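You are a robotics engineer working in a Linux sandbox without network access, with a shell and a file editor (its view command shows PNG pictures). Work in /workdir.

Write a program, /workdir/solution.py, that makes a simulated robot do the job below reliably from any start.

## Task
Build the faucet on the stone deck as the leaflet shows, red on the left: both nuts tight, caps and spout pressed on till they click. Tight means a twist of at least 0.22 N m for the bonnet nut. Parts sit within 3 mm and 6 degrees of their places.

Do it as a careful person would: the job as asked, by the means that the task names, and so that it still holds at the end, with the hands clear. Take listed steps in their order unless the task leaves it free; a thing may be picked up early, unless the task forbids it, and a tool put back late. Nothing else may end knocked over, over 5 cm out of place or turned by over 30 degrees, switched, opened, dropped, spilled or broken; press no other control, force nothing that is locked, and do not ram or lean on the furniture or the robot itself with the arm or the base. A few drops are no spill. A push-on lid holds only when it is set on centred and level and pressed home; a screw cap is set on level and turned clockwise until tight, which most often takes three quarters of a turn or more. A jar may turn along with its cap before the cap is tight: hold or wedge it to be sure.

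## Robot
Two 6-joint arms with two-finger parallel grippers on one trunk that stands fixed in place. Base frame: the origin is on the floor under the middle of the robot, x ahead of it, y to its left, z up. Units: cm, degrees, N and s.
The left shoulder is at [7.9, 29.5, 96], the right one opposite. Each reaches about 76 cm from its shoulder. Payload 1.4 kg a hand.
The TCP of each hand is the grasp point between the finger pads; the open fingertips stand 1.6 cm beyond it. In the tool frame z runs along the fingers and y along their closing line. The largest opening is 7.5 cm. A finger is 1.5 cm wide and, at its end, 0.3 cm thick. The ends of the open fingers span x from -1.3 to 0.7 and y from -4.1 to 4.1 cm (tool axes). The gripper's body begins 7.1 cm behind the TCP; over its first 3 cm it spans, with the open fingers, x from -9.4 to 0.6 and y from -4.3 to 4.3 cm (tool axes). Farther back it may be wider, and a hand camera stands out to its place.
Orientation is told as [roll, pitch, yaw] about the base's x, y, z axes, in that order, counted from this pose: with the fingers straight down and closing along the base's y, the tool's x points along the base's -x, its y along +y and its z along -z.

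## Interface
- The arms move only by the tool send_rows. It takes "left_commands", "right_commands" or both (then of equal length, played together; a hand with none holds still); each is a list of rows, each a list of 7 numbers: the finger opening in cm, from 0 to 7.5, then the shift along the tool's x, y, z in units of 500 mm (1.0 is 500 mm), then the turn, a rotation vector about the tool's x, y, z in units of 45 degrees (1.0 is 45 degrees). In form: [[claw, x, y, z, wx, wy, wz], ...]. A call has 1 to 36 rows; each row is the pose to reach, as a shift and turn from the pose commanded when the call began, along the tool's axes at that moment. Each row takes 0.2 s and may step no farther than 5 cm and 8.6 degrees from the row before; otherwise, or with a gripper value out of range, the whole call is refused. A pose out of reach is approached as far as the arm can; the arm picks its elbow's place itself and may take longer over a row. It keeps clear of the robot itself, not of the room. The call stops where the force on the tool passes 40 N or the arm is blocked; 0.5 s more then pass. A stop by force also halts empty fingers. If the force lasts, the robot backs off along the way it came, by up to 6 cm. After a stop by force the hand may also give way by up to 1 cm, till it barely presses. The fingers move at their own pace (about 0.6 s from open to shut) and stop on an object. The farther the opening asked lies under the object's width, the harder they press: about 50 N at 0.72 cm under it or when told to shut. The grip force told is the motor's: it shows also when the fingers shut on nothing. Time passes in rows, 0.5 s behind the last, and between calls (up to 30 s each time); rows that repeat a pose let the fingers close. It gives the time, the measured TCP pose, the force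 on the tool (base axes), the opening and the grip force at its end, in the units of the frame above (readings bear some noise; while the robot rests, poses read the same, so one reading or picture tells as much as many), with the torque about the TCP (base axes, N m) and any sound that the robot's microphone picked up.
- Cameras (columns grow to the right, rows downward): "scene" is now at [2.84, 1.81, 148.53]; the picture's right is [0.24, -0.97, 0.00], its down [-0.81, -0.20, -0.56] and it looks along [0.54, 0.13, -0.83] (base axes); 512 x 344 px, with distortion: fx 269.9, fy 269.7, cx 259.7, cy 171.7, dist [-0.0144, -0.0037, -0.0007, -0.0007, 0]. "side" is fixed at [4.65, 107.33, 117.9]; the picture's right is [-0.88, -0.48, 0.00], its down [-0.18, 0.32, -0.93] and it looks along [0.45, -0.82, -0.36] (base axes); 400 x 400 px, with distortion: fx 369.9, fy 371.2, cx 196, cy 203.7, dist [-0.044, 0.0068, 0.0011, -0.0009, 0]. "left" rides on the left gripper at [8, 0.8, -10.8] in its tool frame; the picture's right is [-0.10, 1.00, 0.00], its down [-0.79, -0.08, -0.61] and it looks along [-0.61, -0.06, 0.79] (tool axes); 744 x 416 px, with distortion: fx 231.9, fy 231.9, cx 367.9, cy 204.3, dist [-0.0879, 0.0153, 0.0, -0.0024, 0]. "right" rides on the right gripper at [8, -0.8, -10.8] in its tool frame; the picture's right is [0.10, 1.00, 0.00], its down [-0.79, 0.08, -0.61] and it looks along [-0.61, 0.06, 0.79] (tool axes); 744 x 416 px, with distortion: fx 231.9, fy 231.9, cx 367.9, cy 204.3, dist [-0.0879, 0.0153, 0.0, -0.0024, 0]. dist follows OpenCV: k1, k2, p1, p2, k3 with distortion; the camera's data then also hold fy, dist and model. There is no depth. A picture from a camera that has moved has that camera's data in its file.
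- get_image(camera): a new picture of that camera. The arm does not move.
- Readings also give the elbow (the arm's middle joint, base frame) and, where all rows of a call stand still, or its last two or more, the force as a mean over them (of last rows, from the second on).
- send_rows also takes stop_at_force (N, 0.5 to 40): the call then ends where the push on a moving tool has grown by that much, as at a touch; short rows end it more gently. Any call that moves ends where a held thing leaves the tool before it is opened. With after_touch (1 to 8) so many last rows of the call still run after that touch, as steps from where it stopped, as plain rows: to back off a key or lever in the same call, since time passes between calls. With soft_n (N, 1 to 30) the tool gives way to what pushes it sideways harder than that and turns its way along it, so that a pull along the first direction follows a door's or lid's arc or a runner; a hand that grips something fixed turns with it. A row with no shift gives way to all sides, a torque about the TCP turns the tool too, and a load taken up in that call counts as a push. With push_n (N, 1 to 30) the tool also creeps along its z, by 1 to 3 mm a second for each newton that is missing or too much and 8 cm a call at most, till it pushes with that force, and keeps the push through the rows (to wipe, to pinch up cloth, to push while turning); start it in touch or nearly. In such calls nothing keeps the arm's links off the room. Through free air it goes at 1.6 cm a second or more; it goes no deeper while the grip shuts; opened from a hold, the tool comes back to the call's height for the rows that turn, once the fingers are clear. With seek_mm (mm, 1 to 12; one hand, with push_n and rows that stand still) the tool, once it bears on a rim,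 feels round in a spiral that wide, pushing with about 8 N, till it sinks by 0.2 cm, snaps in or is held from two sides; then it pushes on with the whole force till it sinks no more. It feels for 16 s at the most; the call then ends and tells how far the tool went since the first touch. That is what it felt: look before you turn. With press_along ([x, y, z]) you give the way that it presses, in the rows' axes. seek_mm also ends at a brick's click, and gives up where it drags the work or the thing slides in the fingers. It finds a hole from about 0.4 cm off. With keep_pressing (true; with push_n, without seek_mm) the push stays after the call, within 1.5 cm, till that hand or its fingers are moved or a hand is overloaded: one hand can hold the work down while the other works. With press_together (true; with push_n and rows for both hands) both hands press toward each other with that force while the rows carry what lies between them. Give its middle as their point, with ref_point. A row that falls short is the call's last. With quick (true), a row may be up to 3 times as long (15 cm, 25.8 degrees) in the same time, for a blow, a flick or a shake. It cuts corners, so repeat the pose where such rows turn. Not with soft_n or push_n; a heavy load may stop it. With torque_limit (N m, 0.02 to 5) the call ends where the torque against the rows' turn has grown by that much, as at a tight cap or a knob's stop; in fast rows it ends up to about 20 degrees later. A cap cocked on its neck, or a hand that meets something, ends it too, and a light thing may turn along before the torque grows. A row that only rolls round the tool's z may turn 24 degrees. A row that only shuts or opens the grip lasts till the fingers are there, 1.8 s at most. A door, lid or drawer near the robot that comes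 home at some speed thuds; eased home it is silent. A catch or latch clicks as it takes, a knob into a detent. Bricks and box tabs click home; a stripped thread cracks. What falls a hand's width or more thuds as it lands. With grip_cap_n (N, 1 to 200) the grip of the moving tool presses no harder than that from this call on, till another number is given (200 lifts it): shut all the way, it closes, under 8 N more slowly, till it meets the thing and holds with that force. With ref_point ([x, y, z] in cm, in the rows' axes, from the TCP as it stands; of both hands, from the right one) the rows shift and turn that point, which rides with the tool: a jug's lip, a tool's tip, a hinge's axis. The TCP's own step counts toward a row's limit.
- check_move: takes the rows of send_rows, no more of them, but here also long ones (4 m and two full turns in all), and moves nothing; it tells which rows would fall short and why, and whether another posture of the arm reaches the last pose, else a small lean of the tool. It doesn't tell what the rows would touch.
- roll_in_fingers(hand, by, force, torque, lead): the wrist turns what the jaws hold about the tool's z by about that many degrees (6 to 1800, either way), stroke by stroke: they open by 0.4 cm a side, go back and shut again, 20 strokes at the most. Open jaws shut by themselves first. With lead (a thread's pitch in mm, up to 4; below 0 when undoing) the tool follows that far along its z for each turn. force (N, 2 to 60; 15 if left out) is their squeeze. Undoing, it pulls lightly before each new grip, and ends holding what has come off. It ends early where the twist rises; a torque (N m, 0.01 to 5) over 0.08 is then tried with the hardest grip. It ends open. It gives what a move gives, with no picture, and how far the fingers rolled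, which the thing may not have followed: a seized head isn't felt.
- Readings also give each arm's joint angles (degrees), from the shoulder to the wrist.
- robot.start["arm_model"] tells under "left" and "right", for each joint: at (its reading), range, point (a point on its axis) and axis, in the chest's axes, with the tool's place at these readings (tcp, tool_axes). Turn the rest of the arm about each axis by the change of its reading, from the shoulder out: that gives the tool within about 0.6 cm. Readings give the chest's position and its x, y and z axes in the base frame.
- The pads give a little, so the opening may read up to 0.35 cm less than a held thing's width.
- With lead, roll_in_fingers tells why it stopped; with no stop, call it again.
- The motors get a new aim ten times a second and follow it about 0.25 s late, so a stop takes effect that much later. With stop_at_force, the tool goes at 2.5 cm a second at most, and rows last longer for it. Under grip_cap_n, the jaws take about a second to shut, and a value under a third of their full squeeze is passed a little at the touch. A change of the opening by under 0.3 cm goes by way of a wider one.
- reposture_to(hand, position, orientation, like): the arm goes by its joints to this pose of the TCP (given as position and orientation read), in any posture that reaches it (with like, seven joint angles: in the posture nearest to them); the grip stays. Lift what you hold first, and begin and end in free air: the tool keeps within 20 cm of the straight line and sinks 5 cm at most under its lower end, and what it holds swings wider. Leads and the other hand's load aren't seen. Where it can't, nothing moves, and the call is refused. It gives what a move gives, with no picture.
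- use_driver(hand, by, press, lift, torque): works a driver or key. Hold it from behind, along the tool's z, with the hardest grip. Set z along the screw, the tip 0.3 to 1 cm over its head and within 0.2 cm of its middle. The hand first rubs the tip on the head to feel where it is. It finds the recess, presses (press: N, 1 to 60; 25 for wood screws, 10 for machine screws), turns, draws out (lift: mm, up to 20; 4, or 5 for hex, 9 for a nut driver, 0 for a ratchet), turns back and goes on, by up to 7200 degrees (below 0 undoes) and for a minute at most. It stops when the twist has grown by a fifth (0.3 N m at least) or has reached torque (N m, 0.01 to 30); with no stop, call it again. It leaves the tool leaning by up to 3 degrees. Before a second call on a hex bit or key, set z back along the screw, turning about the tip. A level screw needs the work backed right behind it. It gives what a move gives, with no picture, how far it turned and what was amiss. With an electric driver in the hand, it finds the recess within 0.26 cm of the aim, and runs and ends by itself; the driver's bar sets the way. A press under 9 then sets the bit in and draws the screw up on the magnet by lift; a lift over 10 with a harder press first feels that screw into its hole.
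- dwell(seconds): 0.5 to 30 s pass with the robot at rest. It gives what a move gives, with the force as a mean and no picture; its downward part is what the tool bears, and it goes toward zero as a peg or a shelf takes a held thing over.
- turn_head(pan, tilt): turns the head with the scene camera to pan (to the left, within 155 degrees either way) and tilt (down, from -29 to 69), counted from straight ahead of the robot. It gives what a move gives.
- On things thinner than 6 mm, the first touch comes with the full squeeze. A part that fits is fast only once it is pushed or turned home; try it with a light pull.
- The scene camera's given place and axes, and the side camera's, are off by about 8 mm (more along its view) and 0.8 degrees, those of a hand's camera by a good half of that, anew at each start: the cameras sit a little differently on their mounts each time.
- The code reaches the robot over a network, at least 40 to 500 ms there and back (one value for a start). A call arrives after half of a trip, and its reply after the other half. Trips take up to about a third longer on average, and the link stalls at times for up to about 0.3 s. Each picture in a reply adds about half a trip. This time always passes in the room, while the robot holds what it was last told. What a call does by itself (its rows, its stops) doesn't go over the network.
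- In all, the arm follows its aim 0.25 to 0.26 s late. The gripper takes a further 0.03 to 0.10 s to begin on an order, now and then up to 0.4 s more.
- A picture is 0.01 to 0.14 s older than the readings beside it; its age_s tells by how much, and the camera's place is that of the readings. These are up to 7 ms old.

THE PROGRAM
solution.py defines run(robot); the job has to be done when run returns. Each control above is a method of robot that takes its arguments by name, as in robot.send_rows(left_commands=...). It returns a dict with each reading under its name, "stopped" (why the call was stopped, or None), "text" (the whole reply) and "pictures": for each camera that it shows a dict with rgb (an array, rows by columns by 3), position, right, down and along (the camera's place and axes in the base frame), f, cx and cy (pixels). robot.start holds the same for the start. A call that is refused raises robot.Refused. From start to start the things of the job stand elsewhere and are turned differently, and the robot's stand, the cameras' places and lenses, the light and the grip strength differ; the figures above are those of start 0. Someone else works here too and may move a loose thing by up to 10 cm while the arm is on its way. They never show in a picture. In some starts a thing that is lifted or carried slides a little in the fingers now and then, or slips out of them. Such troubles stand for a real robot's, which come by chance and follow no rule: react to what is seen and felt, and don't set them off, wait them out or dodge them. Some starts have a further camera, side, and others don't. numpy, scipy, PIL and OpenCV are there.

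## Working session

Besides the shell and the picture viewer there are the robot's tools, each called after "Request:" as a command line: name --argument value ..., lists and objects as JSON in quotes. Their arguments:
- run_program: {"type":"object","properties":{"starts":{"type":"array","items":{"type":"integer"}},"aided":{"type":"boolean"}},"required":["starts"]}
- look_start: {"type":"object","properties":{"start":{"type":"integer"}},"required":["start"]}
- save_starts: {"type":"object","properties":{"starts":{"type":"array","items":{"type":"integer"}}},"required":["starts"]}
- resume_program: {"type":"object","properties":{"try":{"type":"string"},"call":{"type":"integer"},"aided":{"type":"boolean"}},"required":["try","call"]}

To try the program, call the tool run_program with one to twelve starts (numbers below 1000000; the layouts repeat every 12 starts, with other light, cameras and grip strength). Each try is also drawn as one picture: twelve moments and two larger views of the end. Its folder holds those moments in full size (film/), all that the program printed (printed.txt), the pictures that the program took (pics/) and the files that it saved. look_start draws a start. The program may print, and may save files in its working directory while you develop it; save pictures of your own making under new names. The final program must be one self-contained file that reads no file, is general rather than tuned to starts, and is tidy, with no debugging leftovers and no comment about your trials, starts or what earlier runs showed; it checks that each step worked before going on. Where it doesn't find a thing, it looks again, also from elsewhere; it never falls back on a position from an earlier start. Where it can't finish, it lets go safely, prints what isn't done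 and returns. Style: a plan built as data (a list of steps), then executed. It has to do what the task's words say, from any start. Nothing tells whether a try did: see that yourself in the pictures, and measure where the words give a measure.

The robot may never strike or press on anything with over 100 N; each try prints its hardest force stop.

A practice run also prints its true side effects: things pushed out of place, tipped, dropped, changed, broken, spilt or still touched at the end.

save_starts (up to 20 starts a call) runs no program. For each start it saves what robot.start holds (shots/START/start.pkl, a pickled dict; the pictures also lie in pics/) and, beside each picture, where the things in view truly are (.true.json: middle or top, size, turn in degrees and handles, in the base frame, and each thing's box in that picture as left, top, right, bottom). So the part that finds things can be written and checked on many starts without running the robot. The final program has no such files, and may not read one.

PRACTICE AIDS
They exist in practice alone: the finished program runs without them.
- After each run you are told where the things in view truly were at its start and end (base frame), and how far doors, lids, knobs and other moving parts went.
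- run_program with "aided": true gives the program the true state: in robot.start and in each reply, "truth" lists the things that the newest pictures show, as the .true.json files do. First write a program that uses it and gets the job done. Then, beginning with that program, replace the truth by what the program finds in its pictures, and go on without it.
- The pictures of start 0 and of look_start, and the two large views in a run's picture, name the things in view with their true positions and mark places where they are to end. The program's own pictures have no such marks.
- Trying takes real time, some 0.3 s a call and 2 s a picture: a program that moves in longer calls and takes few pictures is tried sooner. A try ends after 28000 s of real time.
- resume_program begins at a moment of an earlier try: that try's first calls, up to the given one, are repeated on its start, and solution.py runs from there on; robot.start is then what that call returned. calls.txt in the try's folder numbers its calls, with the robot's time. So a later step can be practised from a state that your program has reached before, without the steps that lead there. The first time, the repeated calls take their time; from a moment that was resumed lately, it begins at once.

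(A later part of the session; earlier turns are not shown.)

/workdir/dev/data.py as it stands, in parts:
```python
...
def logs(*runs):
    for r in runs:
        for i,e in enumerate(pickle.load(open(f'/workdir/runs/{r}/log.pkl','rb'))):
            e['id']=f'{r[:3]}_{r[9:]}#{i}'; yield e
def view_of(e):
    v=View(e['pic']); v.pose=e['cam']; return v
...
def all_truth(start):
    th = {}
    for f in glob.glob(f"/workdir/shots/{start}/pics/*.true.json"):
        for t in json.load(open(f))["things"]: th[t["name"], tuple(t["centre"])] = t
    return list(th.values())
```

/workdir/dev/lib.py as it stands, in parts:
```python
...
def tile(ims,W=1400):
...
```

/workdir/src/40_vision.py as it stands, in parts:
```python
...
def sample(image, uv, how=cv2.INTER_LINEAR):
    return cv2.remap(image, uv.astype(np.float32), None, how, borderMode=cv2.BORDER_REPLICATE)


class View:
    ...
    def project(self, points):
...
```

```bash
cd /workdir && cat dev/xrig.py dev/x5.py dev/x6.py dev/build.sh
```

```text
import pickle, time
QUIET = True
np.set_printoptions(precision=2, suppress=True, linewidth=200)


@dataclass
class Thing:
    name: str
    shape: Shape
    height: float
    width: float = 0.0
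    tip: float = 0.0
    holder: object = None
    seat: np.ndarray = None


def make_things():
    return {t.name: t for t in [
        Thing("faucet deck", DECK, 12.4),
        Thing("red cartridge", cartridge("red"), 7.8, 1.6, 2.8), Thing("blue cartridge", cartridge("blue"), 7.8, 1.6, 2.8),
        Thing("bonnet nut 1", NUT, 1.8, 3.7, 0.4), Thing("bonnet nut 2", NUT, 1.8, 3.7, 0.4),
        Thing("tall handle base 1", TALL_BASE, 4.7, 5.4, 1.2), Thing("tall handle base 2", TALL_BASE, 4.7, 5.4, 1.2),
        Thing("cross handle 1", CROSS_HANDLE, 2.2, 2.4, 0.7), Thing("cross handle 2", CROSS_HANDLE, 2.2, 2.4, 0.7),
        Thing("red index cap", index_cap("red"), 1.5, 2.2, 0.4), Thing("blue index cap", index_cap("blue"), 1.5, 2.2, 0.4),
        Thing("spout gasket", GASKET, 0.5, 5.5, -0.3), Thing("low spout base", LOW_BASE, 2.1, 5.3, 0.2),
        Thing("lift rod", ROD, 9.5, 0.6, 6.5), Thing("white rod cap", ROD_CAP, 2.2, 1.8, 0.7),
        Thing("gooseneck spout", SPOUT, 14.0, 2.0, 7.0)]}


class Spy:
    """dev: counts calls, keeps truth and pictures"""
    def __init__(self, robot):
        self._r, self.start, self.Refused, self.calls, self.truth, self.pic, self.last = robot, robot.start, robot.Refused, 0, None, None, robot.start
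    def __getattr__(self, name):
        f = getattr(self._r, name)
        def call(**kw):
            r = f(**kw); self.calls += 1
            if name == "get_image": self.truth, self.pic = r.get("truth"), r["pictures"][kw["camera"]]
            else: self.last = r
            return r
        return call


def extra(reply):
    return [l for l in reply["text"].split("\n") if l and not l.startswith(("left", "right", "chest", "head", "time", "stops so"))]


class Rig:
    def __init__(self, robot):
        self.robot, self.things = Spy(robot), make_things()
        self.belief = Belief([(s, n) for s in SIDES for n in Arm.UNKNOWNS] + list(self.things))
        self.arms = {s: Arm(self.robot, self.belief, s) for s in SIDES}
        self.deck = self.things["faucet deck"]; self.log = []

    def from_truth(self, tr=None):
        tr = sorted(tr or self.robot.start["truth"], key=lambda t: -t["centre"][1]); seen = {}
        for t in tr:
            n = t["name"]
            if n not in self.things: seen[n] = seen.get(n, 0) + 1; n += f" {seen[n]}"
            T = upright((*t["centre"][:2], t["centre"][2] - self.things[n].height / 2), t["yaw"] + 90)
            if "goose" in n: T = T @ frame((4.05, 0, 0))
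            if n not in self.belief.poses: self.belief.assign(n, self.belief.fixed(T), spread(0.03, 0.1) if "deck" in n else spread((0.3, 0.3, 0.05), (1, 1, 2) if t["tilt"] < 2 else 6))

    def estimate(self, thing):
        if thing.holder is None: return self.belief.frame(thing.name)
        base = thing.holder.hand() if isinstance(thing.holder, Arm) else self.estimate(thing.holder)
        return base @ self.belief.frame(thing.name)

    def pose(self, thing):
        return self.estimate(thing).pose

    def calibrate(self, arm, view):
        mount = self.belief.frame((arm.side, "mount")); view.pose = mount.pose
        H = -mount.about(view.eye); before = H @ self.belief.cov @ H.T + spread(0.02, 0.05)
        match = locate(view, fingers(arm.gap), np.eye(4), before, view.eye, tries=8)
        if match.score > 0.5: self.belief.learn(H, before, step_between(np.eye(4), match.pose, view.eye), match.spread)
        return match.score

    def observe(self, arm, view, thing, tries=10, least=0.4):
        camera, estimate = arm.camera(), self.estimate(thing); view.pose = camera.pose
        pivot = apply(estimate.pose, Z * thing.height / 2)
        H = estimate.about(pivot) - camera.about(pivot); range_ = norm(pivot - view.eye)
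        ray = turn_onto(Z, pivot - view.eye)
        noise = spread(np.array([0.001, 0.001, 0.002]) * range_, 0.1, ray) if thing is self.deck else spread(np.array([0.002, 0.002, 0.012]) * range_, 1.0, ray)
        before = H @ self.belief.cov @ H.T + noise
        others = fingers(arm.gap).moved(arm.hand().pose); shape = thing.shape
        for o in self.things.values():
            if o is thing or o.name not in self.belief.poses: continue
            if o.holder is thing: shape = shape + o.shape.moved(self.belief.poses[o.name])
            elif norm(self.pose(o)[:3, 3] - view.eye) < range_ + 8 and (o is self.deck or view.shows(self.pose(o)[:3, 3], -50)): others = others + o.shape.moved(self.pose(o))
        match = locate(view, shape, estimate.pose, before, pivot, others, tries)
        step = step_between(estimate.pose, match.pose, pivot)
        if match.score > least: self.belief.learn(H, before, step, match.spread)
        if not QUIET: print(f"   saw {thing.name} {match.score:.2f} step", step, "sd", np.sqrt(np.diag(before))[:3], "->", np.sqrt(np.diag(match.spread))[:3])
        return match

    def look(self, arm, *things, tag=""):
        view = arm.look()
        if arm.gap > 4 and np.trace(self.belief.cov[self.belief.slots[arm.side, "mount"]][:, self.belief.slots[arm.side, "mount"]][:3, :3]) > 0.003: self.calibrate(arm, view)
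        for thing in things: self.observe(arm, view, thing)
        self.log.append(dict(tag=tag, side=arm.side, pic=self.robot.pic, truth=self.robot.truth, cam=arm.camera().pose, hand=arm.hand().pose, gap=arm.gap, q=arm.q,
                             poses={t.name: self.pose(t) for t in self.things.values() if t.name in self.belief.poses}, names=[t.name for t in things], call=self.robot.calls))
        for thing in things:
            if thing is not self.deck: self.tell(thing)
        return view

    def true(self, thing):
        c = apply(self.pose(thing), (-4.05 if "goose" in thing.name else 0, 0, thing.height / 2))
        ts = [t for t in self.robot.truth or [] if thing.name.startswith(t["name"])]
        return (min(ts, key=lambda t: norm(np.array(t["centre"]) - c)) if ts else None), c

    def tell(self, thing):
        t, c = self.true(thing)
        if t:
            D = inverse(self.pose(self.deck)); T = self.pose(thing)
            print(f"   TRUE {thing.name} deck-frame centre", apply(D, t["centre"]), "foot", round(t["foot_top_z"][0] - 74 - SLAB_TOP, 2), "tilt", t["tilt"], "yaw", t["yaw"], "| belief err", c - t["centre"], "tilt %.1f" % angle_between(T[:3, 2], Z))

    def grasp_pose(self, thing, yaw, lean):
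        R = leaning(yaw, lean); T = self.pose(thing)
        pad = apply(T, Z * (thing.tip + (R @ (PAD - FINGERTIP))[2]))
        return frame(pad - R @ PAD, R)

    def travel(self, arm, goal, height=97.0):
        start = arm.hand().pose
        up = [shifted(p, Z * max(height - p[2, 3], 0)) for p in (start, goal)]
        line = lambda A, B, n: [nudged(A, step_between(A, B, A[:3, 3]) * k / n, A[:3, 3]) for k in range(1, n + 1)]
        qa, qb = arm.joints_for(up[0]), arm.joints_for(up[1])
        qs = [arm.joints_for(p) for p in line(start, up[0], 3)] + list(np.linspace(qa, qb, 9)[1:]) + [arm.joints_for(p) for p in line(up[1], goal, 3)]
        r = arm.follow(qs)
        if extra(r) or r["stopped"]: print("travel:", extra(r))

    def creep(self, arm, point_of, goal_of, steps, **options):
        """come down in steps, mending the miss each time"""
        for rise in steps:
            r = arm.nudge(goal_of() + Z * rise - point_of(), rows=2, **options)
            if r["stopped"]: print("creep:", extra(r)); break
        print("   crept, miss", goal_of() + Z * rise - point_of())

    def pick(self, arm, thing, yaw, lean, force=None):
        arm.claw = min(thing.width + 2.5, FULLY_OPEN)
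        G = lambda: self.grasp_pose(thing, yaw, lean)
        over = thing.height - thing.tip + 1.5
        self.travel(arm, shifted(G(), Z * (over + 4))); self.look(arm, thing, tag="hover")
        arm.glide(shifted(G(), Z * 1.5)); self.look(arm, thing, tag="near")
        self.creep(arm, lambda: arm.hand().pose[:3, 3], lambda: G()[:3, 3], (0.7, 0.3, 0))
        self.look(arm, thing, tag="at")
        r = arm.grip(0.0, 1, **({"grip_cap_n": force} if force else {})); print("grip", arm.gap, r[arm.side + "_gripper_force"], extra(r))
        held = arm.hand().inverse() @ self.estimate(thing)
        self.belief.assign(thing.name, held, spread((0.07, 0.3, 0.07), 1.5)); thing.holder = arm
        held = self.belief.frame(thing.name); p = apply(held.pose, Z * (thing.tip + 1)); H = held.about(p)[[1, 3]]
        axis = held.pose[:3, 2]; H[1] = np.cross(axis, Y) @ held.about(p)[3:]
        before = H @ self.belief.cov @ H.T + np.diag([0.02, 0.5]) ** 2
        self.belief.learn(H, before, np.array([-p[1], -np.degrees(axis[1])]), np.zeros((2, 2)))
        print("   centred by", -p[1], -np.degrees(axis[1]))
        arm.glide(shifted(arm.hand().pose, Z * 4)); self.look(arm, thing, tag="held")

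    def hand_for(self, arm, thing, T, yaw):
        """hand pose with the held thing's foot and axis as T's, the hand turned toward yaw"""
        held = self.belief.poses[thing.name]; H = T @ inverse(held)
        return swung(H, turn(T[:3, 2] * wrap(yaw - heading(np.cross(H[:3, 1], Z)))), T[:3, 3])

    def present(self, arm, thing, post, mouth, yaw):
        M = lambda: self.pose(self.deck) @ on_post(post, mouth)
        self.travel(arm, shifted(self.hand_for(arm, thing, M(), yaw), Z * 4), height=max(97, arm.hand().pose[2, 3]))
        self.look(arm, self.deck, thing, tag="over")
        arm.glide(shifted(self.hand_for(arm, thing, M(), yaw), Z * 1.4), 1.0)
        self.look(arm, self.deck, thing, tag="over2")
        return M

    def foot(self, thing):
        return self.pose(thing)[:3, 3]

    def release(self, arm, thing, post, height, yaw=0):
        arm.grip(min(thing.width + 1.5, FULLY_OPEN), 1)
        thing.holder = self.deck; self.belief.assign(thing.name, self.belief.fixed(on_post(post, height) @ upright((0, 0, 0), yaw)), spread(0.02, 0.3))

    def save(self, name="log.pkl"):
        pickle.dump(self.log, open(name, "wb"))

    def checkpoint(self, tag):
        state = (self.belief.mean, self.belief.cov, self.belief.poses, {n: (getattr(t.holder, "side", None) or getattr(t.holder, "name", None)) for n, t in self.things.items()},
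                 {s: (a.aim, a.claw, a.q, a.read, a.gap) for s, a in self.arms.items()})
        pickle.dump(state, open(f"state_{tag}.pkl", "wb")); print("CHECKPOINT", tag, "after call", self.robot.calls); self.save()

    def restore(self, path):
        self.belief.mean, self.belief.cov, self.belief.poses, holders, arms = pickle.load(open(path, "rb"))
        for n, h in holders.items(): self.things[n].holder = self.arms.get(h) or self.things.get(h)
        for s, a in self.arms.items(): a.aim, a.claw, a.q, a.read, a.gap = arms[s]


def bearing(side, p):
    return heading(np.asarray(p)[:3] - SHOULDER[side])


def warm_up(rig, arm):
    D = rig.pose(rig.deck); post = "hot" if arm.side == "left" else "cold"
    for dy, lean, dyaw in ((4, 15, 20), (0, 30, -20), (0, 40, 5)):
        p = apply(D, (-5, POSTS[post][1] + dy * np.sign(POSTS[post][1]), 19)); R = leaning(bearing(arm.side, p) + dyaw, lean)
        while solve(arm.side, frame(p, R))[1] < 1.5: p = p - 0.5 * unit((p - SHOULDER[arm.side]) * (1, 1, 0))
        rig.travel(arm, frame(p, R), 90); view = arm.look(); rig.calibrate(arm, view); rig.observe(arm, view, rig.deck, 40, 0.6)


def all_truth(start):
    import json, glob
    th = {}
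    for f in glob.glob(f"/workdir/shots/{start}/pics/*.true.json"):
        for t in json.load(open(f))["things"]: th[t["name"], tuple(t["centre"])] = t
    return list(th.values())


def insert(rig, arm, part, post, mouth, seat, yaw, force=8, click=0, free=None):
    M = rig.present(arm, part, post, mouth, yaw) if free is None else rig.present(arm, part, post, free, yaw)
    at = lambda h: (rig.pose(rig.deck) @ on_post(post, h))[:3, 3]
    top = mouth if free is None else free
    rig.creep(arm, lambda: rig.foot(part), lambda: at(0), [top + 0.9, top + 0.6, top + 0.3] + ([] if free is None else list(np.arange(free - 0.5, mouth + 0.2, -0.7))))
    rig.look(arm, rig.deck, part, tag="mouth")
    say = lambda w, r: print(w, r["stopped"], extra(r), "foot", rig.foot(part) - at(0), arm.force, arm.gap, "t", r["time"])
    say("PRESS", arm.press(force, 6 + int((mouth - seat) * 3.5))); rig.look(arm, rig.deck, tag="in"); rig.tell(part)
    if rig.foot(part)[2] - at(0)[2] > mouth - 0.3:
        say("SEEK", arm.press(force, 5, seek_mm=4)); rig.look(arm, rig.deck, tag="in"); rig.tell(part)
    for f in ((14, 20, 28) if click else ()):
        r = arm.press(f, 10); say(f"CLICK{f}", r); rig.look(arm, tag="in"); rig.tell(part)
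        if "click" in r["text"]: break
    t, _ = rig.true(part); h = t["foot_top_z"][0] - 74 - SLAB_TOP if t else seat
    rig.release(arm, part, post, h); arm.glide(shifted(arm.hand().pose, Z * (part.height - part.tip + 2.5))); rig.look(arm, tag="done"); rig.tell(part)
    t, _ = rig.true(part); h = t["foot_top_z"][0] - 74 - SLAB_TOP if t else seat
    rig.belief.poses[part.name] = on_post(post, h)
    rig.checkpoint(part.name.replace(" ", "_"))
    return h


def park(rig, arm):
    rig.travel(arm, frame((30, -48 * MIRROR[arm.side], 100), leaning(-35 * MIRROR[arm.side], 10)))


def turn_nut(rig, arm, part, post, yaw):
    at = lambda: (rig.pose(rig.deck) @ on_post(post, 0))[:3, 3]; high = 0
    for stroke in range(16):
        rig.belief.poses[part.name] = on_post(post, max(1.6 - stroke * 0.05, 1.2))
        G = lambda a: rig.grasp_pose(part, yaw + a, 25)
        arm.claw = 5.2; a0 = wrap(heading(np.cross(arm.hand().pose[:3, 1], Z)) - yaw)
        arm.follow([arm.joints_for(G(a)) for a in np.linspace(a0, 55, 8)[1:]]); miss = G(55)[:3, 3] - arm.hand().pose[:3, 3]; arm.grip(0.0)
        if stroke < 8:
            r = arm.follow([arm.joints_for(G(a)) for a in np.linspace(55, -55, 12)[1:]], torque_limit=0.25)
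            print(stroke, "miss", miss, "turned to %.0f" % wrap(heading(np.cross(arm.hand().pose[:3, 1], Z)) - yaw), arm.force, arm.torque, arm.gap, extra(r), r["time"])
        else:
            for a in np.arange(45, -56, -10):
                r = arm.follow([arm.joints_for(G(a))]); arm.grip(0.0, 2); high += arm.torque[2] > 0.2 or high > 0
                print(stroke, "aim", a, "at %.1f" % wrap(heading(np.cross(arm.hand().pose[:3, 1], Z)) - yaw), arm.force, arm.torque, arm.gap, extra(r), extra(rig.robot.last))
                if high: rig.look(arm, tag="turned"); rig.tell(part)
                if high > 13: return
        rig.look(arm, tag="turned"); rig.tell(part); arm.grip(5.2); rig.checkpoint(f"stroke{stroke}")


def run(robot):
    import os
    rig = Rig(robot); T = rig.things; L, R = rig.arms["left"], rig.arms["right"]
    layout = 10 if robot.start["truth"][0]["centre"][1] > 15 else 6
    branch = "A"
    if layout == 6:
        try: os.close(os.open("/workdir/dev/lockB", os.O_CREAT | os.O_EXCL)); branch = "B"
        except FileExistsError: branch = "C"
    print(branch, os.getcwd()); rig.from_truth(all_truth(layout))
    to = lambda arm, post: bearing(arm.side, apply(rig.pose(rig.deck), (*POSTS[post], 0)))
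    get = lambda arm, part, lean=35, yaw=None, **kw: rig.pick(arm, part, bearing(arm.side, rig.foot(part)) if yaw is None else yaw, lean, **kw)
    try:
        if branch == "A":
            warm_up(rig, L); get(L, T["red cartridge"]); insert(rig, L, T["red cartridge"], "hot", 2.1, 0, to(L, "hot"))
            nut = T["bonnet nut 1"]; nut.tip = 0.8; get(L, nut, 25); insert(rig, L, nut, "hot", 4.87, 1.6, to(L, "hot"), 6, free=7.8)
            nut.tip = 0.3; L.glide(rig.grasp_pose(nut, to(L, "hot"), 25)); turn_nut(rig, L, nut, "hot", to(L, "hot"))
        if branch == "C":
            park(rig, L); warm_up(rig, R); y = to(R, "cold")
            get(R, T["blue cartridge"]); insert(rig, R, T["blue cartridge"], "cold", 2.1, 0, y)
            p = T["tall handle base 2"]; p.width = 4.8; get(R, p); insert(rig, R, p, "cold", 2.5, 0, y, free=7.8)
            p = T["cross handle 2"]; a = heading(rig.pose(p)[:3, 0]); b = bearing("right", rig.foot(p)); get(R, p, 35, b + wrap(a + 45 - b, 90))
            a = heading(rig.pose(rig.deck)[:3, 0]); h = insert(rig, R, p, "cold", 7.8, 4.9, y + wrap(a + 45 - y, 90), click=1)
            p = T["blue index cap"]; get(R, p); insert(rig, R, p, "cold", max(7.8, h + 2.2), 7.0, y + wrap(a + 45 - y, 90), click=1)
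        if branch == "B":
            park(rig, R); warm_up(rig, L); y = to(L, "shank")
            p = T["spout gasket"]; get(L, p, force=8); insert(rig, L, p, "shank", 5.8, 0.3, y, 4)
            p = T["low spout base"]; get(L, p); insert(rig, L, p, "shank", 5.8, 0.5, y, 6)
            park(rig, L); warm_up(rig, R); y = to(R, "guide")
            p = T["lift rod"]; get(R, p, 47); h = insert(rig, R, p, "guide", 3.1, 0, y, 5)
            p = T["white rod cap"]; get(R, p, 47); insert(rig, R, p, "guide", h + 9.5, h + 8.5, y, 5, click=1)
            p = T["gooseneck spout"]; get(R, p, 40, heading(rig.pose(p)[:3, 0]) + 55); insert(rig, R, p, "shank", 5.8, 2.6, heading(rig.pose(rig.deck)[:3, 0]) + 55, click=1)
    finally:
        rig.save()
    print("\n" * 1500)


def polar(side, bear, radius, z, lean, skew=0):
    return frame((*(SHOULDER[side] + radius * turn(Z * bear)[:, 0])[:2], z), leaning(bear + skew, lean))


def run(robot):
    import os
    rig = Rig(robot); L, R = rig.arms["left"], rig.arms["right"]
    n = int(os.getcwd().split("start")[-1]); rig.from_truth(all_truth(n % 12))
    park = lambda arm: rig.travel(arm, polar(arm.side, -50 * MIRROR[arm.side], 26, 102, 0))
    steps = []
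    try:
        park(L); park(R)
        r = robot.get_image(camera="scene"); rig.log.append(dict(tag="scene", pic=r["pictures"]["scene"], truth=r["truth"]))
        for arm, views in ((L, ((10, 30, 100, 0), (-30, 34, 100, 0), (-18, 52, 98, 18), (0, 56, 98, 25), (22, 52, 98, 18))),
                           (R, ((-10, 30, 100, 0), (30, 34, 100, 0), (40, 52, 98, 18), (20, 56, 98, 25), (0, 52, 98, 18)))):
            for v in views:
                rig.travel(arm, polar(arm.side, *v), 90); view = arm.look(); rig.calibrate(arm, view)
                if view.shows(rig.pose(rig.deck)[:3, 3], 20): rig.observe(arm, view, rig.deck, 40, 0.55)
                rig.log.append(dict(tag="survey", side=arm.side, pic=rig.robot.pic, truth=rig.robot.truth, cam=arm.camera().pose, hand=arm.hand().pose, gap=arm.gap, q=arm.q, view=v))
            if n < 4 and (arm is L) == (n % 2 == 0):
                for v in ((0, 45, 93, 30), (5, 63, 93, 45)):
                    rig.travel(arm, polar(arm.side, *v), 90); q = solve(arm.side, arm.aim)[0]
                    for d in [0.2] * 11 + [-0.2] * 14 + [0.5] * 6 + [-0.5] * 6:
                        q = q + d * np.array([1, 1, -1, 1.3, 1, 1]); r = arm.play([forward(arm.side, q)[0]])
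                        steps.append((q, arm.q, np.delete(r[arm.side + "_joint angles"], 2), r["time"]))
                pickle.dump(steps, open("steps.pkl", "wb"))
            park(arm)
    finally:
        rig.save()
#!/bin/bash
# usage: dev/build.sh extra.py ...   -> solution.py
cd /workdir && cat src/*.py "$@" > solution.py && python3 -m py_compile solution.py && wc -l solution.py
```

```bash
cd /workdir && cat dev/lib.py dev/data.py dev/fit.py dev/f1.py dev/c8.py; ls runs shots | head -80; cat shots/0/pics/*scene*.true.json | head -c 3500
```

```text
import glob, pickle, json, time, sys, os
os.environ['OPENBLAS_NUM_THREADS']='1'
def _load(upto):
    for f in sorted(glob.glob('/workdir/src/*.py')):
        if int(os.path.basename(f)[:2])<=upto: exec(compile(open(f).read(),f,'exec'),globals())
_load(99)
np.set_printoptions(precision=2,suppress=True,linewidth=200)
def overlay(view,ptsets,zoom=4,pad=10,box=None,flip=True,label=None):
    allp=np.vstack(ptsets) if len(ptsets) else None
    if box is None: box=np.r_[allp.min(0)-pad,allp.max(0)+pad]
    x0,y0,x1,y1=[int(v) for v in box]; w,h=view.size
    x0,y0,x1,y1=max(x0,0),max(y0,0),min(x1,w),min(y1,h)
    im=cv2.resize(np.clip(view.rgb[y0:y1,x0:x1,::-1],0,255).astype(np.uint8),None,fx=zoom,fy=zoom,interpolation=cv2.INTER_CUBIC)
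    for P,col in zip(ptsets,[(0,255,0),(255,0,255),(255,255,0),(0,0,255)]*9):
        for u,v in P: cv2.circle(im,(int(round((u-x0+.5)*zoom-.5)),int(round((v-y0+.5)*zoom-.5))),1 if zoom>=3 else 0,col,-1)
    if flip: im=im[::-1,::-1].copy()
    if label: cv2.putText(im,label,(3,14),0,0.45,(0,0,0),3); cv2.putText(im,label,(3,14),0,0.45,(0,255,255),1)
    return im
def pts(view,shape,T,others=None,gap=3.0): return view.project(Sketch(view,shape.moved(T),others or Shape(),gap).points)
def tile(ims,W=1400):
    rows=[];row=[];w=0
    for im in ims:
        if row and w+im.shape[1]>W: rows.append(row);row=[];w=0
        row.append(im);w+=im.shape[1]
    rows.append(row); out=[]
    W=max(sum(i.shape[1] for i in r) for r in rows)
    for r in rows:
        h=max(i.shape[0] for i in r); x=np.hstack([np.pad(i,((0,h-i.shape[0]),(0,0),(0,0))) for i in r]); out.append(np.pad(x,((0,0),(0,W-x.shape[1]),(0,0))))
    return np.vstack(out)
from lib import *
import lib
HEIGHT={"red cartridge":7.8,"blue cartridge":7.8,"bonnet nut":1.8,"tall handle base":4.7,"cross handle":2.2,"red index cap":1.5,"blue index cap":1.5,"spout gasket":0.5,"low spout base":2.1,"lift rod":9.5,"white rod cap":2.2,"gooseneck spout":14.0,"faucet deck":12.4}
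def logs(*runs):
    for r in runs:
        for i,e in enumerate(pickle.load(open(f'/workdir/runs/{r}/log.pkl','rb'))):
            e['id']=f'{r[:3]}_{r[9:]}#{i}'; yield e
def view_of(e):
    v=View(e['pic']); v.pose=e['cam']; return v
def true_pose(t):
    h=HEIGHT[t['name']]; z=t['foot_top_z'][0] if t['tilt']==0 else t['centre'][2]-h/2
    T=upright((*t['centre'][:2],z),t['yaw']+90)
    return T@frame((4.05,0,0)) if 'goose' in t['name'] else T
def sightings(name,runs,maxd=32):
    out=[]
    for e in logs(*runs):
        v=None
        for t in e['truth'] or []:
            if name in t['name'] and t['tilt']<2:
                v=v or view_of(e); c=np.array(t['centre']); d=norm(c-v.eye)
                if d<maxd and v.shows(c,15): out.append((d,e,v,t))
    return sorted(out,key=lambda s:s[0])
RUNS=['009_start10','012_start10','012_start6','012_start18']
def all_truth(start):
    th = {}
    for f in glob.glob(f"/workdir/shots/{start}/pics/*.true.json"):
        for t in json.load(open(f))["things"]: th[t["name"], tuple(t["centre"])] = t
    return list(th.values())
from data import *
SHAPE={"red cartridge":cartridge("red"),"blue cartridge":cartridge("blue"),"bonnet nut":NUT,"tall handle base":TALL_BASE,"cross handle":CROSS_HANDLE,"red index cap":index_cap("red"),"blue index cap":index_cap("blue"),"spout gasket":GASKET,"low spout base":LOW_BASE,"lift rod":ROD,"white rod cap":ROD_CAP,"gooseneck spout":SPOUT,"faucet deck":DECK}
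def occluders(e,t,v):
    S=fingers(e['gap']).moved(e['hand'])
    for o in e['truth']:
        if o is not t and o['tilt']<10 and norm(np.array(o['centre'])-v.eye)<norm(np.array(t['centre'])-v.eye)+12: S=S+SHAPE[o['name']].moved(true_pose(o))
    return S
def collect(name,runs,maxd=30,maxn=40,tilt=5,mind=10):
    out=[]
    for e in logs(*runs):
        if 'cam' not in e: continue
        v=None
        for t in e['truth'] or []:
            if name in t['name'] and t['tilt']<=tilt:
                v=v or view_of(e); c=np.array(t['centre']); d=norm(c-v.eye)
                if mind<d<maxd and v.shows(c,25):
                    T=true_pose(t); O=occluders(e,t,v)
                    if Sketch(v,SHAPE[t['name']].moved(T),O).share>0.6:
                        sure='faucet deck' in e.get('names',[]) or e['tag']=='survey'
                        out.append(dict(e=e,v=v,t=t,T0=T,T=T,O=O,d=d,sd=np.r_[[0.08 if sure else 0.25]*3,[0.5+t['tilt']]*2,1.0]))
    out.sort(key=lambda s:s['d']+(0 if s['sd'][0]<0.1 else 6)); return out[:maxn]
def fit(build,dims,free,S,reaches=(5,4,3,2,2,1.5,1.5),dsd=0.15):
    dims=dict(dims); d0=dict(dims); n=len(free)
    for reach in reaches:
        H=np.eye(n)/dsd**2; g=np.array([d0[k]-dims[k] for k in free])/dsd**2; keep=[]
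        for s in S:
            v,T=s['v'],s['T']; gap=2.5*s['d']/232
            geo=lambda d:np.vstack([p.edges(v.eye,gap) for p in build(d).moved(T).pieces])
            E=geo(dims); ok=~(build(dims).moved(T)+s['O']).hides(E[:,:3],v.eye)&v.shows(E[:,:3],5); P=E[ok,:3]
            uv=v.project(P); al=unit(v.project(P+0.02*E[ok,3:])-uv); N=al[:,::-1]*(1,-1)
            off,clear=edge_offsets(v,uv,N,reach); piv=np.array(s['t']['centre'])
            B=np.einsum('ni,nij->nj',N,v.jacobian(P)); Jp=np.einsum('nj,njk->nk',B,step_jacobian(P-piv)); Jd=np.zeros((len(P),n))
            for i,k in enumerate(free):
                for eps in (1e-4,-1e-4):
                    E2=geo({**dims,k:dims[k]+eps})
                    if len(E2)==len(E): Jd[:,i]=(B*(E2[ok,:3]-P)).sum(1)/eps; break
            w=clear/(1+(off/(0.45*reach))**2)*min(1,60/len(P))/0.25
            A=Jp.T@(Jp*w[:,None])+np.diag(s['sd']**-2.); b=Jp.T@(w*off)-step_between(s['T0'],T,piv)/s['sd']**2; C=Jp.T@(Jd*w[:,None])
            H+=Jd.T@(Jd*w[:,None])-C.T@np.linalg.solve(A,C); g+=Jd.T@(w*off)-C.T@np.linalg.solve(A,b); keep.append((A,b,C,piv))
        x=np.linalg.solve(H,g)
        for k,dx in zip(free,x): dims[k]+=dx
        for s,(A,b,C,piv) in zip(S,keep): s['T']=nudged(s['T'],np.linalg.solve(A,b-C@x),piv)
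    sd=np.sqrt(np.diag(np.linalg.inv(H)))
    print(len(S),'views',' '.join(f'{k}={dims[k]:.3f}({v:.2f})' for k,v in zip(free,sd)))
    R=np.array([(lambda st,ray:(st[:3]@ray,st[:3]@np.cross(Z,ray),st[2]))(step_between(s['T0'],s['T'],np.array(s['t']['centre'])),unit((np.array(s['t']['centre'])-s['v'].eye)*(1,1,0))) for s in S])
    print('   depth/side/z residual mean',R.mean(0),'sd',R.std(0))
    return dims
def show(build,dims,S,idx,size=250):
    ims=[]
    for i in idx:
        if i>=len(S): continue
        s=S[i]; P=pts(s['v'],build(dims),s['T'],s['O'],3.5); z=int(np.clip(size/(np.ptp(P,axis=0).max()+12),2,9))
        ims.append(overlay(s['v'],[P],z,6,label=f"{s['e']['id']} {s['d']:.0f}"))
    return ims
ALL=RUNS+[f'013_start{s}' for s in range(12)]
def start(build,dims,S,least=0.35):
    out=[]
    for s in S:
        m=locate(s['v'],build(dims),s['T0'],spread(np.maximum(s['sd'][:3]*1.5,0.15),s['sd'][3:]),np.array(s['t']['centre']),s['O'],6); s['T']=m.pose; s['score']=m.score
        if m.score>least and norm(step_between(s['T0'],m.pose,np.array(s['t']['centre']))[:3])<0.5: out.append(s)
    return out
ims=[]
def go(name,build,dims,fixed='',idx=(0,5,12),runs=None,size=230,**kw):
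    S0=collect(name,runs or ALL,**kw); print(name,end=': '); free=[k for k in dims if k not in fixed.split()]
    S=start(build,dims,S0,0.3); d=fit(build,dims,free,S,(3,2,2,1.5)); S=start(build,d,S0,0.4); d=fit(build,d,free,S,(2,1.5,1.5))
    print('   scores',np.percentile([s['score'] for s in S0],[10,50,90])); ims.extend(show(build,d,S,idx,size)); return d
def cross(d):
    shape = lathe((0, d['z'], d['r'], d['r'], "", "f"), (d['z'], d['h'], d['R'], d['R'], "", "fh", d['b']))
    arm = Shape([Cone(np.array([1.0, 0, d['az']]), np.array([d['k'], 0, d['az']]), d['ar'], d['ar'], rims=""), Cone(np.array([d['k'], 0, d['az']]), np.array([d['e'], 0, d['az']]), d['kr'], d['kr'], rims="f"),
                 Cone(np.array([d['e'], 0, d['az']]), np.array([d['E'], 0, d['az']]), d['kr'], d['er'], rims="h")])
    for yaw in (0, 90, 180, 270): shape += arm.moved(upright((0, 0, 0), yaw))
    return shape
def spout(d):
    return (lathe((0, d['hh'], d['hr'], d['hr'], "", "fh"))
         + tube([(0, 0, d['hh'])] + [(d['R'] * (math.cos(a) - 1), 0, d['z'] + d['R'] * math.sin(a)) for a in np.linspace(0, np.pi, 11)], d['r'])
         + lathe((d['o0'], d['o1'], d['orr'], d['orr'], "", "fh")).moved(frame((-2*d['R'], 0, 0))))
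from fit import *
go('gasket',lambda d:lathe((0,d['h'],d['r'],d['r'],'dark','fh',d['b'])),dict(h=0.5,r=2.76,b=0.85),'h',idx=(2,))
go('low',lambda d:lathe((0,d['z'],d['r'],d['r'],'','fh'),(d['z'],d['h'],d['r'],d['t'],'','h',d['b'])),dict(z=1.2,h=2.1,r=2.7,t=1.8,b=0.85),idx=())
go('tall',lambda d:lathe((0,d['z0'],d['r0'],d['r1'],'','f'),(d['z0'],d['z'],d['r1'],d['r1'],'','h'),(d['z'],d['h'],d['r1'],d['t'],'','h',d['b'])),dict(z0=1.1,z=3.3,h=4.7,r0=2.7,r1=2.37,t=1.36,b=0.89),idx=())
go('nut',lambda d:lathe((0,d['h'],d['r'],d['r'],'brass','fh',d['b'])),dict(h=1.8,r=1.85,b=0.88),idx=(3,))
go('cartridge',lambda d:lathe((0,d['z1'],d['r0'],d['r0'],'white','f'),(d['z1'],d['z2'],d['r1'],d['r1'],'','fh'),(d['z2'],d['z3'],d['r2'],d['r2'],'','fh'),(d['z3'],d['h'],d['r3'],d['r3'],'brass','h')),dict(z1=2.1,z2=2.35,z3=4.87,h=7.8,r0=.97,r1=1.3,r2=.8,r3=.43),maxn=80,size=300)
go('cross',cross,dict(z=1.95,r=1.0,h=2.2,R=1.2,b=0.45,az=1.35,k=2.9,ar=0.5,e=3.25,kr=0.62,E=3.4,er=0.48))
go('index',lambda d:lathe((0,d['z'],d['r'],d['r'],'','f'),(d['z'],d['z2'],d['r'],d['r'],'','f'),(d['z2'],d['h'],d['r'],d['t'],'','h')),dict(z=0.8,z2=1.25,h=1.5,r=1.1,t=0.88))
go('white',lambda d:lathe((0,d['z'],d['r'],d['r'],'','f'),(d['z'],d['z2'],d['R'],d['R'],'','f'),(d['z2'],d['h'],d['R'],d['t'],'','h')),dict(z=1.0,z2=1.9,h=2.2,r=.73,R=0.9,t=0.6))
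go('lift rod',lambda d:lathe((d['hh'],d['h'],d['r'],d['r'],'','h'),(0,d['hh'],d['hr'],d['hr'],'dark','fh')),dict(h=9.5,r=.3,hh=2.5,hr=1.1),runs=['012_start18']+ALL[4:],maxd=36,idx=(0,2))
go('goose',spout,dict(hh=3.7,hr=1.4,R=4.25,z=8.75,r=1.0,o0=7.2,o1=8.7,orr=1.08),mind=12,size=300)
cv2.imwrite('/workdir/v/f1.png',tile(ims,1200))
from fit import *
L=list(logs('013_start11'))
a=cv2.resize(L[0]['pic']['rgb'][20:290,30:480,::-1],None,fx=1.54,fy=1.54,interpolation=cv2.INTER_CUBIC)[:416]
ims=[a]+[L[i]['pic']['rgb'][::-1,::-1,::-1] for i in (1,4,7)]
cv2.imwrite('/workdir/v/c8.png',tile(ims,1500))
runs:
002_start1
003_start5
004_start1
005_start1
006_start1
007_start10
007_start6
008_start10
008_start6
009_start10
010_start10
011_start10
012_start10
012_start18
012_start6
013_start0
013_start1
013_start10
013_start11
013_start2
013_start3
013_start4
013_start5
013_start6
013_start7
013_start8
013_start9

shots:
0
1
10
11
2
3
4
5
6
7
8
9
{"time_s": 0.0, "things": [{"name": "faucet deck", "centre": [57.0, 27.3, 80.2], "size": [32.0, 13.0, 12.4], "yaw": -91.0, "tilt": 0, "foot_top_z": [74.0, 86.4], "box": [171, 118, 275, 177]}, {"name": "red cartridge", "centre": [39.1, 35.2, 77.9], "size": [2.6, 2.6, 7.8], "yaw": -78.0, "tilt": 0, "foot_top_z": [74.0, 81.8], "box": [176, 176, 187, 193]}, {"name": "tall handle base", "centre": [34.8, 20.5, 76.3], "size": [5.4, 5.4, 4.7], "yaw": -80.0, "tilt": 0, "foot_top_z": [74.0, 78.7], "box": [215, 201, 233, 222]}, {"name": "cross handle", "centre": [35.1, 43.1, 75.3], "size": [6.8, 6.8, 2.2], "yaw": -15.0, "tilt": 9, "foot_top_z": [73.5, 77.0], "box": [144, 184, 164, 203]}, {"name": "blue cartridge", "centre": [51.3, -7.4, 78.3], "size": [2.6, 2.6, 7.8], "yaw": 149.0, "tilt": 0, "foot_top_z": [74.4, 82.2]}, {"name": "tall handle base", "centre":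 [44.5, 20.8, 76.3], "size": [5.4, 5.4, 4.7], "yaw": -56.0, "tilt": 0, "foot_top_z": [74.0, 78.7], "box": [224, 173, 241, 193]}, {"name": "cross handle", "centre": [40.8, 3.6, 75.5], "size": [6.8, 6.8, 2.2], "yaw": -77.0, "tilt": 0, "foot_top_z": [74.4, 76.6], "box": [272, 194, 295, 217]}, {"name": "spout gasket", "centre": [60.0, 63.5, 75.5], "size": [5.6, 5.3, 0.5], "yaw": -90.0, "tilt": 0, "foot_top_z": [75.3, 75.8], "box": [127, 120, 142, 131]}, {"name": "low spout base", "centre": [50.0, 62.6, 75.4], "size": [5.4, 5.1, 2.1], "yaw": -67.0, "tilt": 0, "foot_top_z": [74.4, 76.5], "box": [114, 139, 132, 153]}, {"name": "lift rod", "centre": [45.5, -12.5, 79.1], "size": [0.6, 0.6, 9.5], "yaw": -90.0, "tilt": 0, "foot_top_z": [74.4, 83.9]}, {"name": "bonnet nut", "centre": [52.5, 49.9, 75.3], "size": [3.8, 3.6, 1.8], "yaw": 167.0, "tilt": 0, "foot_top_z": [74.4, 76.2], "box": [153, 142, 166, 153]}, {"name": "red index cap", "centre": [40.4, 67.5, 75.1], "size": [2.2, 2.2, 1.5], "yaw": -108.0, "tilt": 0, "foot_top_z": [74.4, 75.9]}, {"name": "bonnet nut", "centre": [53.5, 0.0, 75.3], "size": [3.8, 3.6, 1.8], "yaw": -90.0, "tilt": 0, "foot_top_z": [74.4, 76.2], "box": [296, 168, 306, 181]}, {"name": "blue index cap", "centre": [37.9, -15.4, 75.1], "size": [2.2, 2.2, 1.5], "yaw": 168.0, "tilt": 0, "foot_top_z": [74.4, 75.9], "box": [341, 225, 347, 234]}, {"name": "gooseneck spout", "centre": [57.3, -12.0, 81.4], "size": [2.9, 11.0, 14.0], "yaw": -90.0, "tilt": 0, "foot_top_z": [74.3, 88.4], "box": [335, 152, 344, 163]}, {"name": "white rod cap", "centre": [49.6, -22.3, 75.1], "size": [1.8, 1.8, 2.2], "yaw": 43.0, "tilt": 0, "foot_top_z": [74.0, 76.2]}]}
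```

```bash
cd /workdir && mkdir -p v && cat > dev/d1.py <<'EOF'
from data import *
ims=[]
for s in (0,5,2,8):
    L=list(logs(f'013_start{s}'))
    a=cv2.resize(L[0]['pic']['rgb'][20:290,30:480,::-1],None,fx=1.6,fy=1.6,interpolation=cv2.INTER_CUBIC)
    ims.append(a)
cv2.imwrite('/workdir/v/d1.png',tile(ims,1500))
for s in range(12):
    th=all_truth(s); print(s,len(th),'; '.join(f"{''.join(w[0] for w in t['name'].split())} {t['centre'][0]:.0f},{t['centre'][1]:.0f}"+(f" y{t['yaw']:.0f}" if t['name'][:3] in('fau','goo') else '')+(f" t{t['tilt']}" if t['tilt'] else '') for t in sorted(th,key=lambda t:t['name'])))
EOF
cd dev && python3 d1.py
```

```text
0 16 bc 51,-7; bic 38,-15; bn 52,50; bn 54,0; ch 35,43 t9; ch 41,4; fd 57,27 y-91; gs 57,-12 y-90; lr 46,-12; lsb 50,63; rc 39,35; ric 40,68; sg 60,64; thb 35,20; thb 44,21; wrc 50,-22
1 16 bc 48,4; bic 45,-22; bn 57,45; bn 53,-13; ch 49,44; ch 41,19; fd 62,15 y-91; gs 62,-22 y-90; lr 50,-22; lsb 42,60; rc 49,19; ric 54,60; sg 64,56; thb 46,33; thb 76,-6; wrc 44,-37
2 16 bc 44,15; bic 31,-18; bn 54,46; bn 46,-17; ch 42,34; ch 36,-8 t3; fd 55,16 y-90; gs 57,-22 y-90; lr 46,-22; lsb 47,60; rc 65,32; ric 41,59; sg 59,57; thb 42,48; thb 46,-10; wrc 35,-24
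3 16 bc 60,-23; bic 47,-8; bn 49,56; bn 57,-4; ch 38,59; ch 41,-26; fd 55,26 y-90; gs 57,-12 y-90; lr 46,-12; lsb 44,73; rc 66,25; ric 35,68; sg 60,64; thb 40,30; thb 37,11; wrc 35,-12
4 16 bc 70,-15; bic 38,-19; bn 53,47; bn 52,-16; ch 41,55; ch 37,2; fd 56,17 y-87; gs 57,-22 y-90; lr 46,-22; lsb 52,57; rc 70,50; ric 41,64; sg 60,54; thb 42,18; thb 33,29; wrc 34,-32
5 16 bc 64,7; bic 43,-11; bn 54,48; bn 57,-1; ch 38,60; ch 44,-1 t2; fd 51,25 y150; gs 58,-16 y-91; lr 46,-16; lsb 49,58; rc 64,46; ric 50,72; sg 60,58; thb 46,47; thb 40,-28; wrc 32,-12
6 16 bc 58,-25; bic 45,-26; bn 45,37; bn 51,-22; ch 58,31 t3; ch 33,6; fd 54,8 y-92; gs 53,-32 y-91; lr 41,-32; lsb 40,46; rc 32,49; ric 39,55; sg 55,44; thb 33,17; thb 34,-20; wrc 48,-42
7 16 bc 76,-16; bic 49,-19; bn 51,38; bn 52,-13; ch 43,16; ch 34,20; fd 56,13 y-92; gs 57,-25 y-88; lr 45,-26; lsb 38,40; rc 33,27; ric 38,54; sg 60,50; thb 50,46; thb 48,-41; wrc 34,-25
8 16 bc 64,4; bic 45,-23; bn 56,35; bn 54,-12; ch 64,39 t3; ch 35,3; fd 54,10 y-94; gs 55,-27 y-92; lr 44,-27; lsb 40,59; rc 43,22; ric 36,48; sg 60,48; thb 45,34; thb 35,-28; wrc 36,-37
9 16 bc 45,-29; bic 51,-29; bn 63,32; bn 61,-23; ch 48,24; ch 46,-13 t8; fd 66,7 y-85; gs 70,-32 y-89; lr 58,-32; lsb 55,33; rc 52,16; ric 54,44; sg 69,46; thb 49,8; thb 53,-44; wrc 46,-44
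10 16 bc 29,-33; bic 42,-19; bn 46,39; bn 47,-13; ch 64,46 t9; ch 33,6; fd 52,18 y-85; gs 52,-22 y-90; lr 40,-22; lsb 39,54; rc 50,63; ric 32,64; sg 55,54; thb 37,28; thb 36,19; wrc 44,-32
11 16 bc 50,-33; bic 52,-16; bn 62,41; bn 59,-7; ch 40,31; ch 43,12; fd 57,15 y-93; gs 62,-22 y-90; lr 50,-22; lsb 77,52; rc 42,20; ric 43,44; sg 65,54; thb 50,51; thb 71,14; wrc 38,-22
```

View /workdir/v/d1.png

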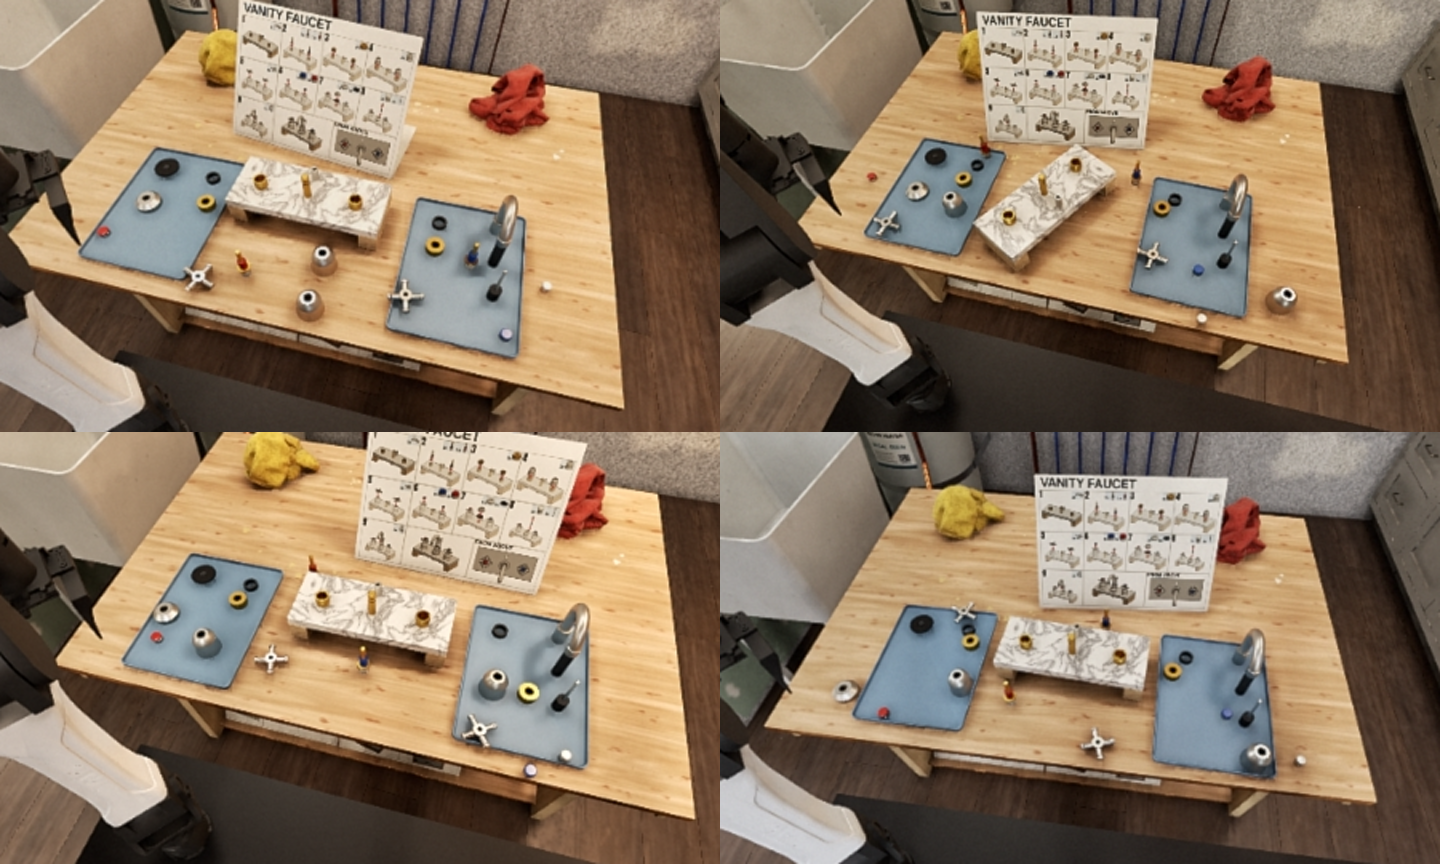

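```bash
cd /workdir && cat > dev/d2.py <<'EOF'
from data import *
def topdown(v,z,x0,x1,y0,y1,ppc):
    xs=np.arange(x1,x0,-1/ppc); ys=np.arange(y1,y0,-1/ppc)
    P=np.stack([*np.meshgrid(xs,ys,indexing='ij'),np.full((len(xs),len(ys)),z)],-1)
    return np.clip(sample(v.rgb,v.project(P),cv2.INTER_CUBIC),0,255).astype(np.uint8)[...,::-1].copy()
if __name__=='__main__':
    ims=[]
    L=list(logs('013_start10'))
    for i,(y0,y1) in ((1,(30,65)),(6,(-36,-1))):
        im=topdown(view_of(L[i]),75.0,25,65,y0,y1,14)
        for x in range(25,65,5): cv2.putText(im,str(x),(0,int((65-x)*14)),0,0.4,(0,0,255),1); cv2.line(im,(0,int((65-x)*14)),(12,int((65-x)*14)),(0,0,255))
        for y in range(y0,y1,5): cv2.putText(im,str(y),(int((y1-y)*14),20),0,0.4,(0,0,255),1); cv2.line(im,(int((y1-y)*14),0),(int((y1-y)*14),10),(0,0,255))
        ims.append(im)
    cv2.imwrite('/workdir/v/d2.png',tile(ims,1500))
EOF
cd dev && python3 d2.py
```

```text
(no output)
```

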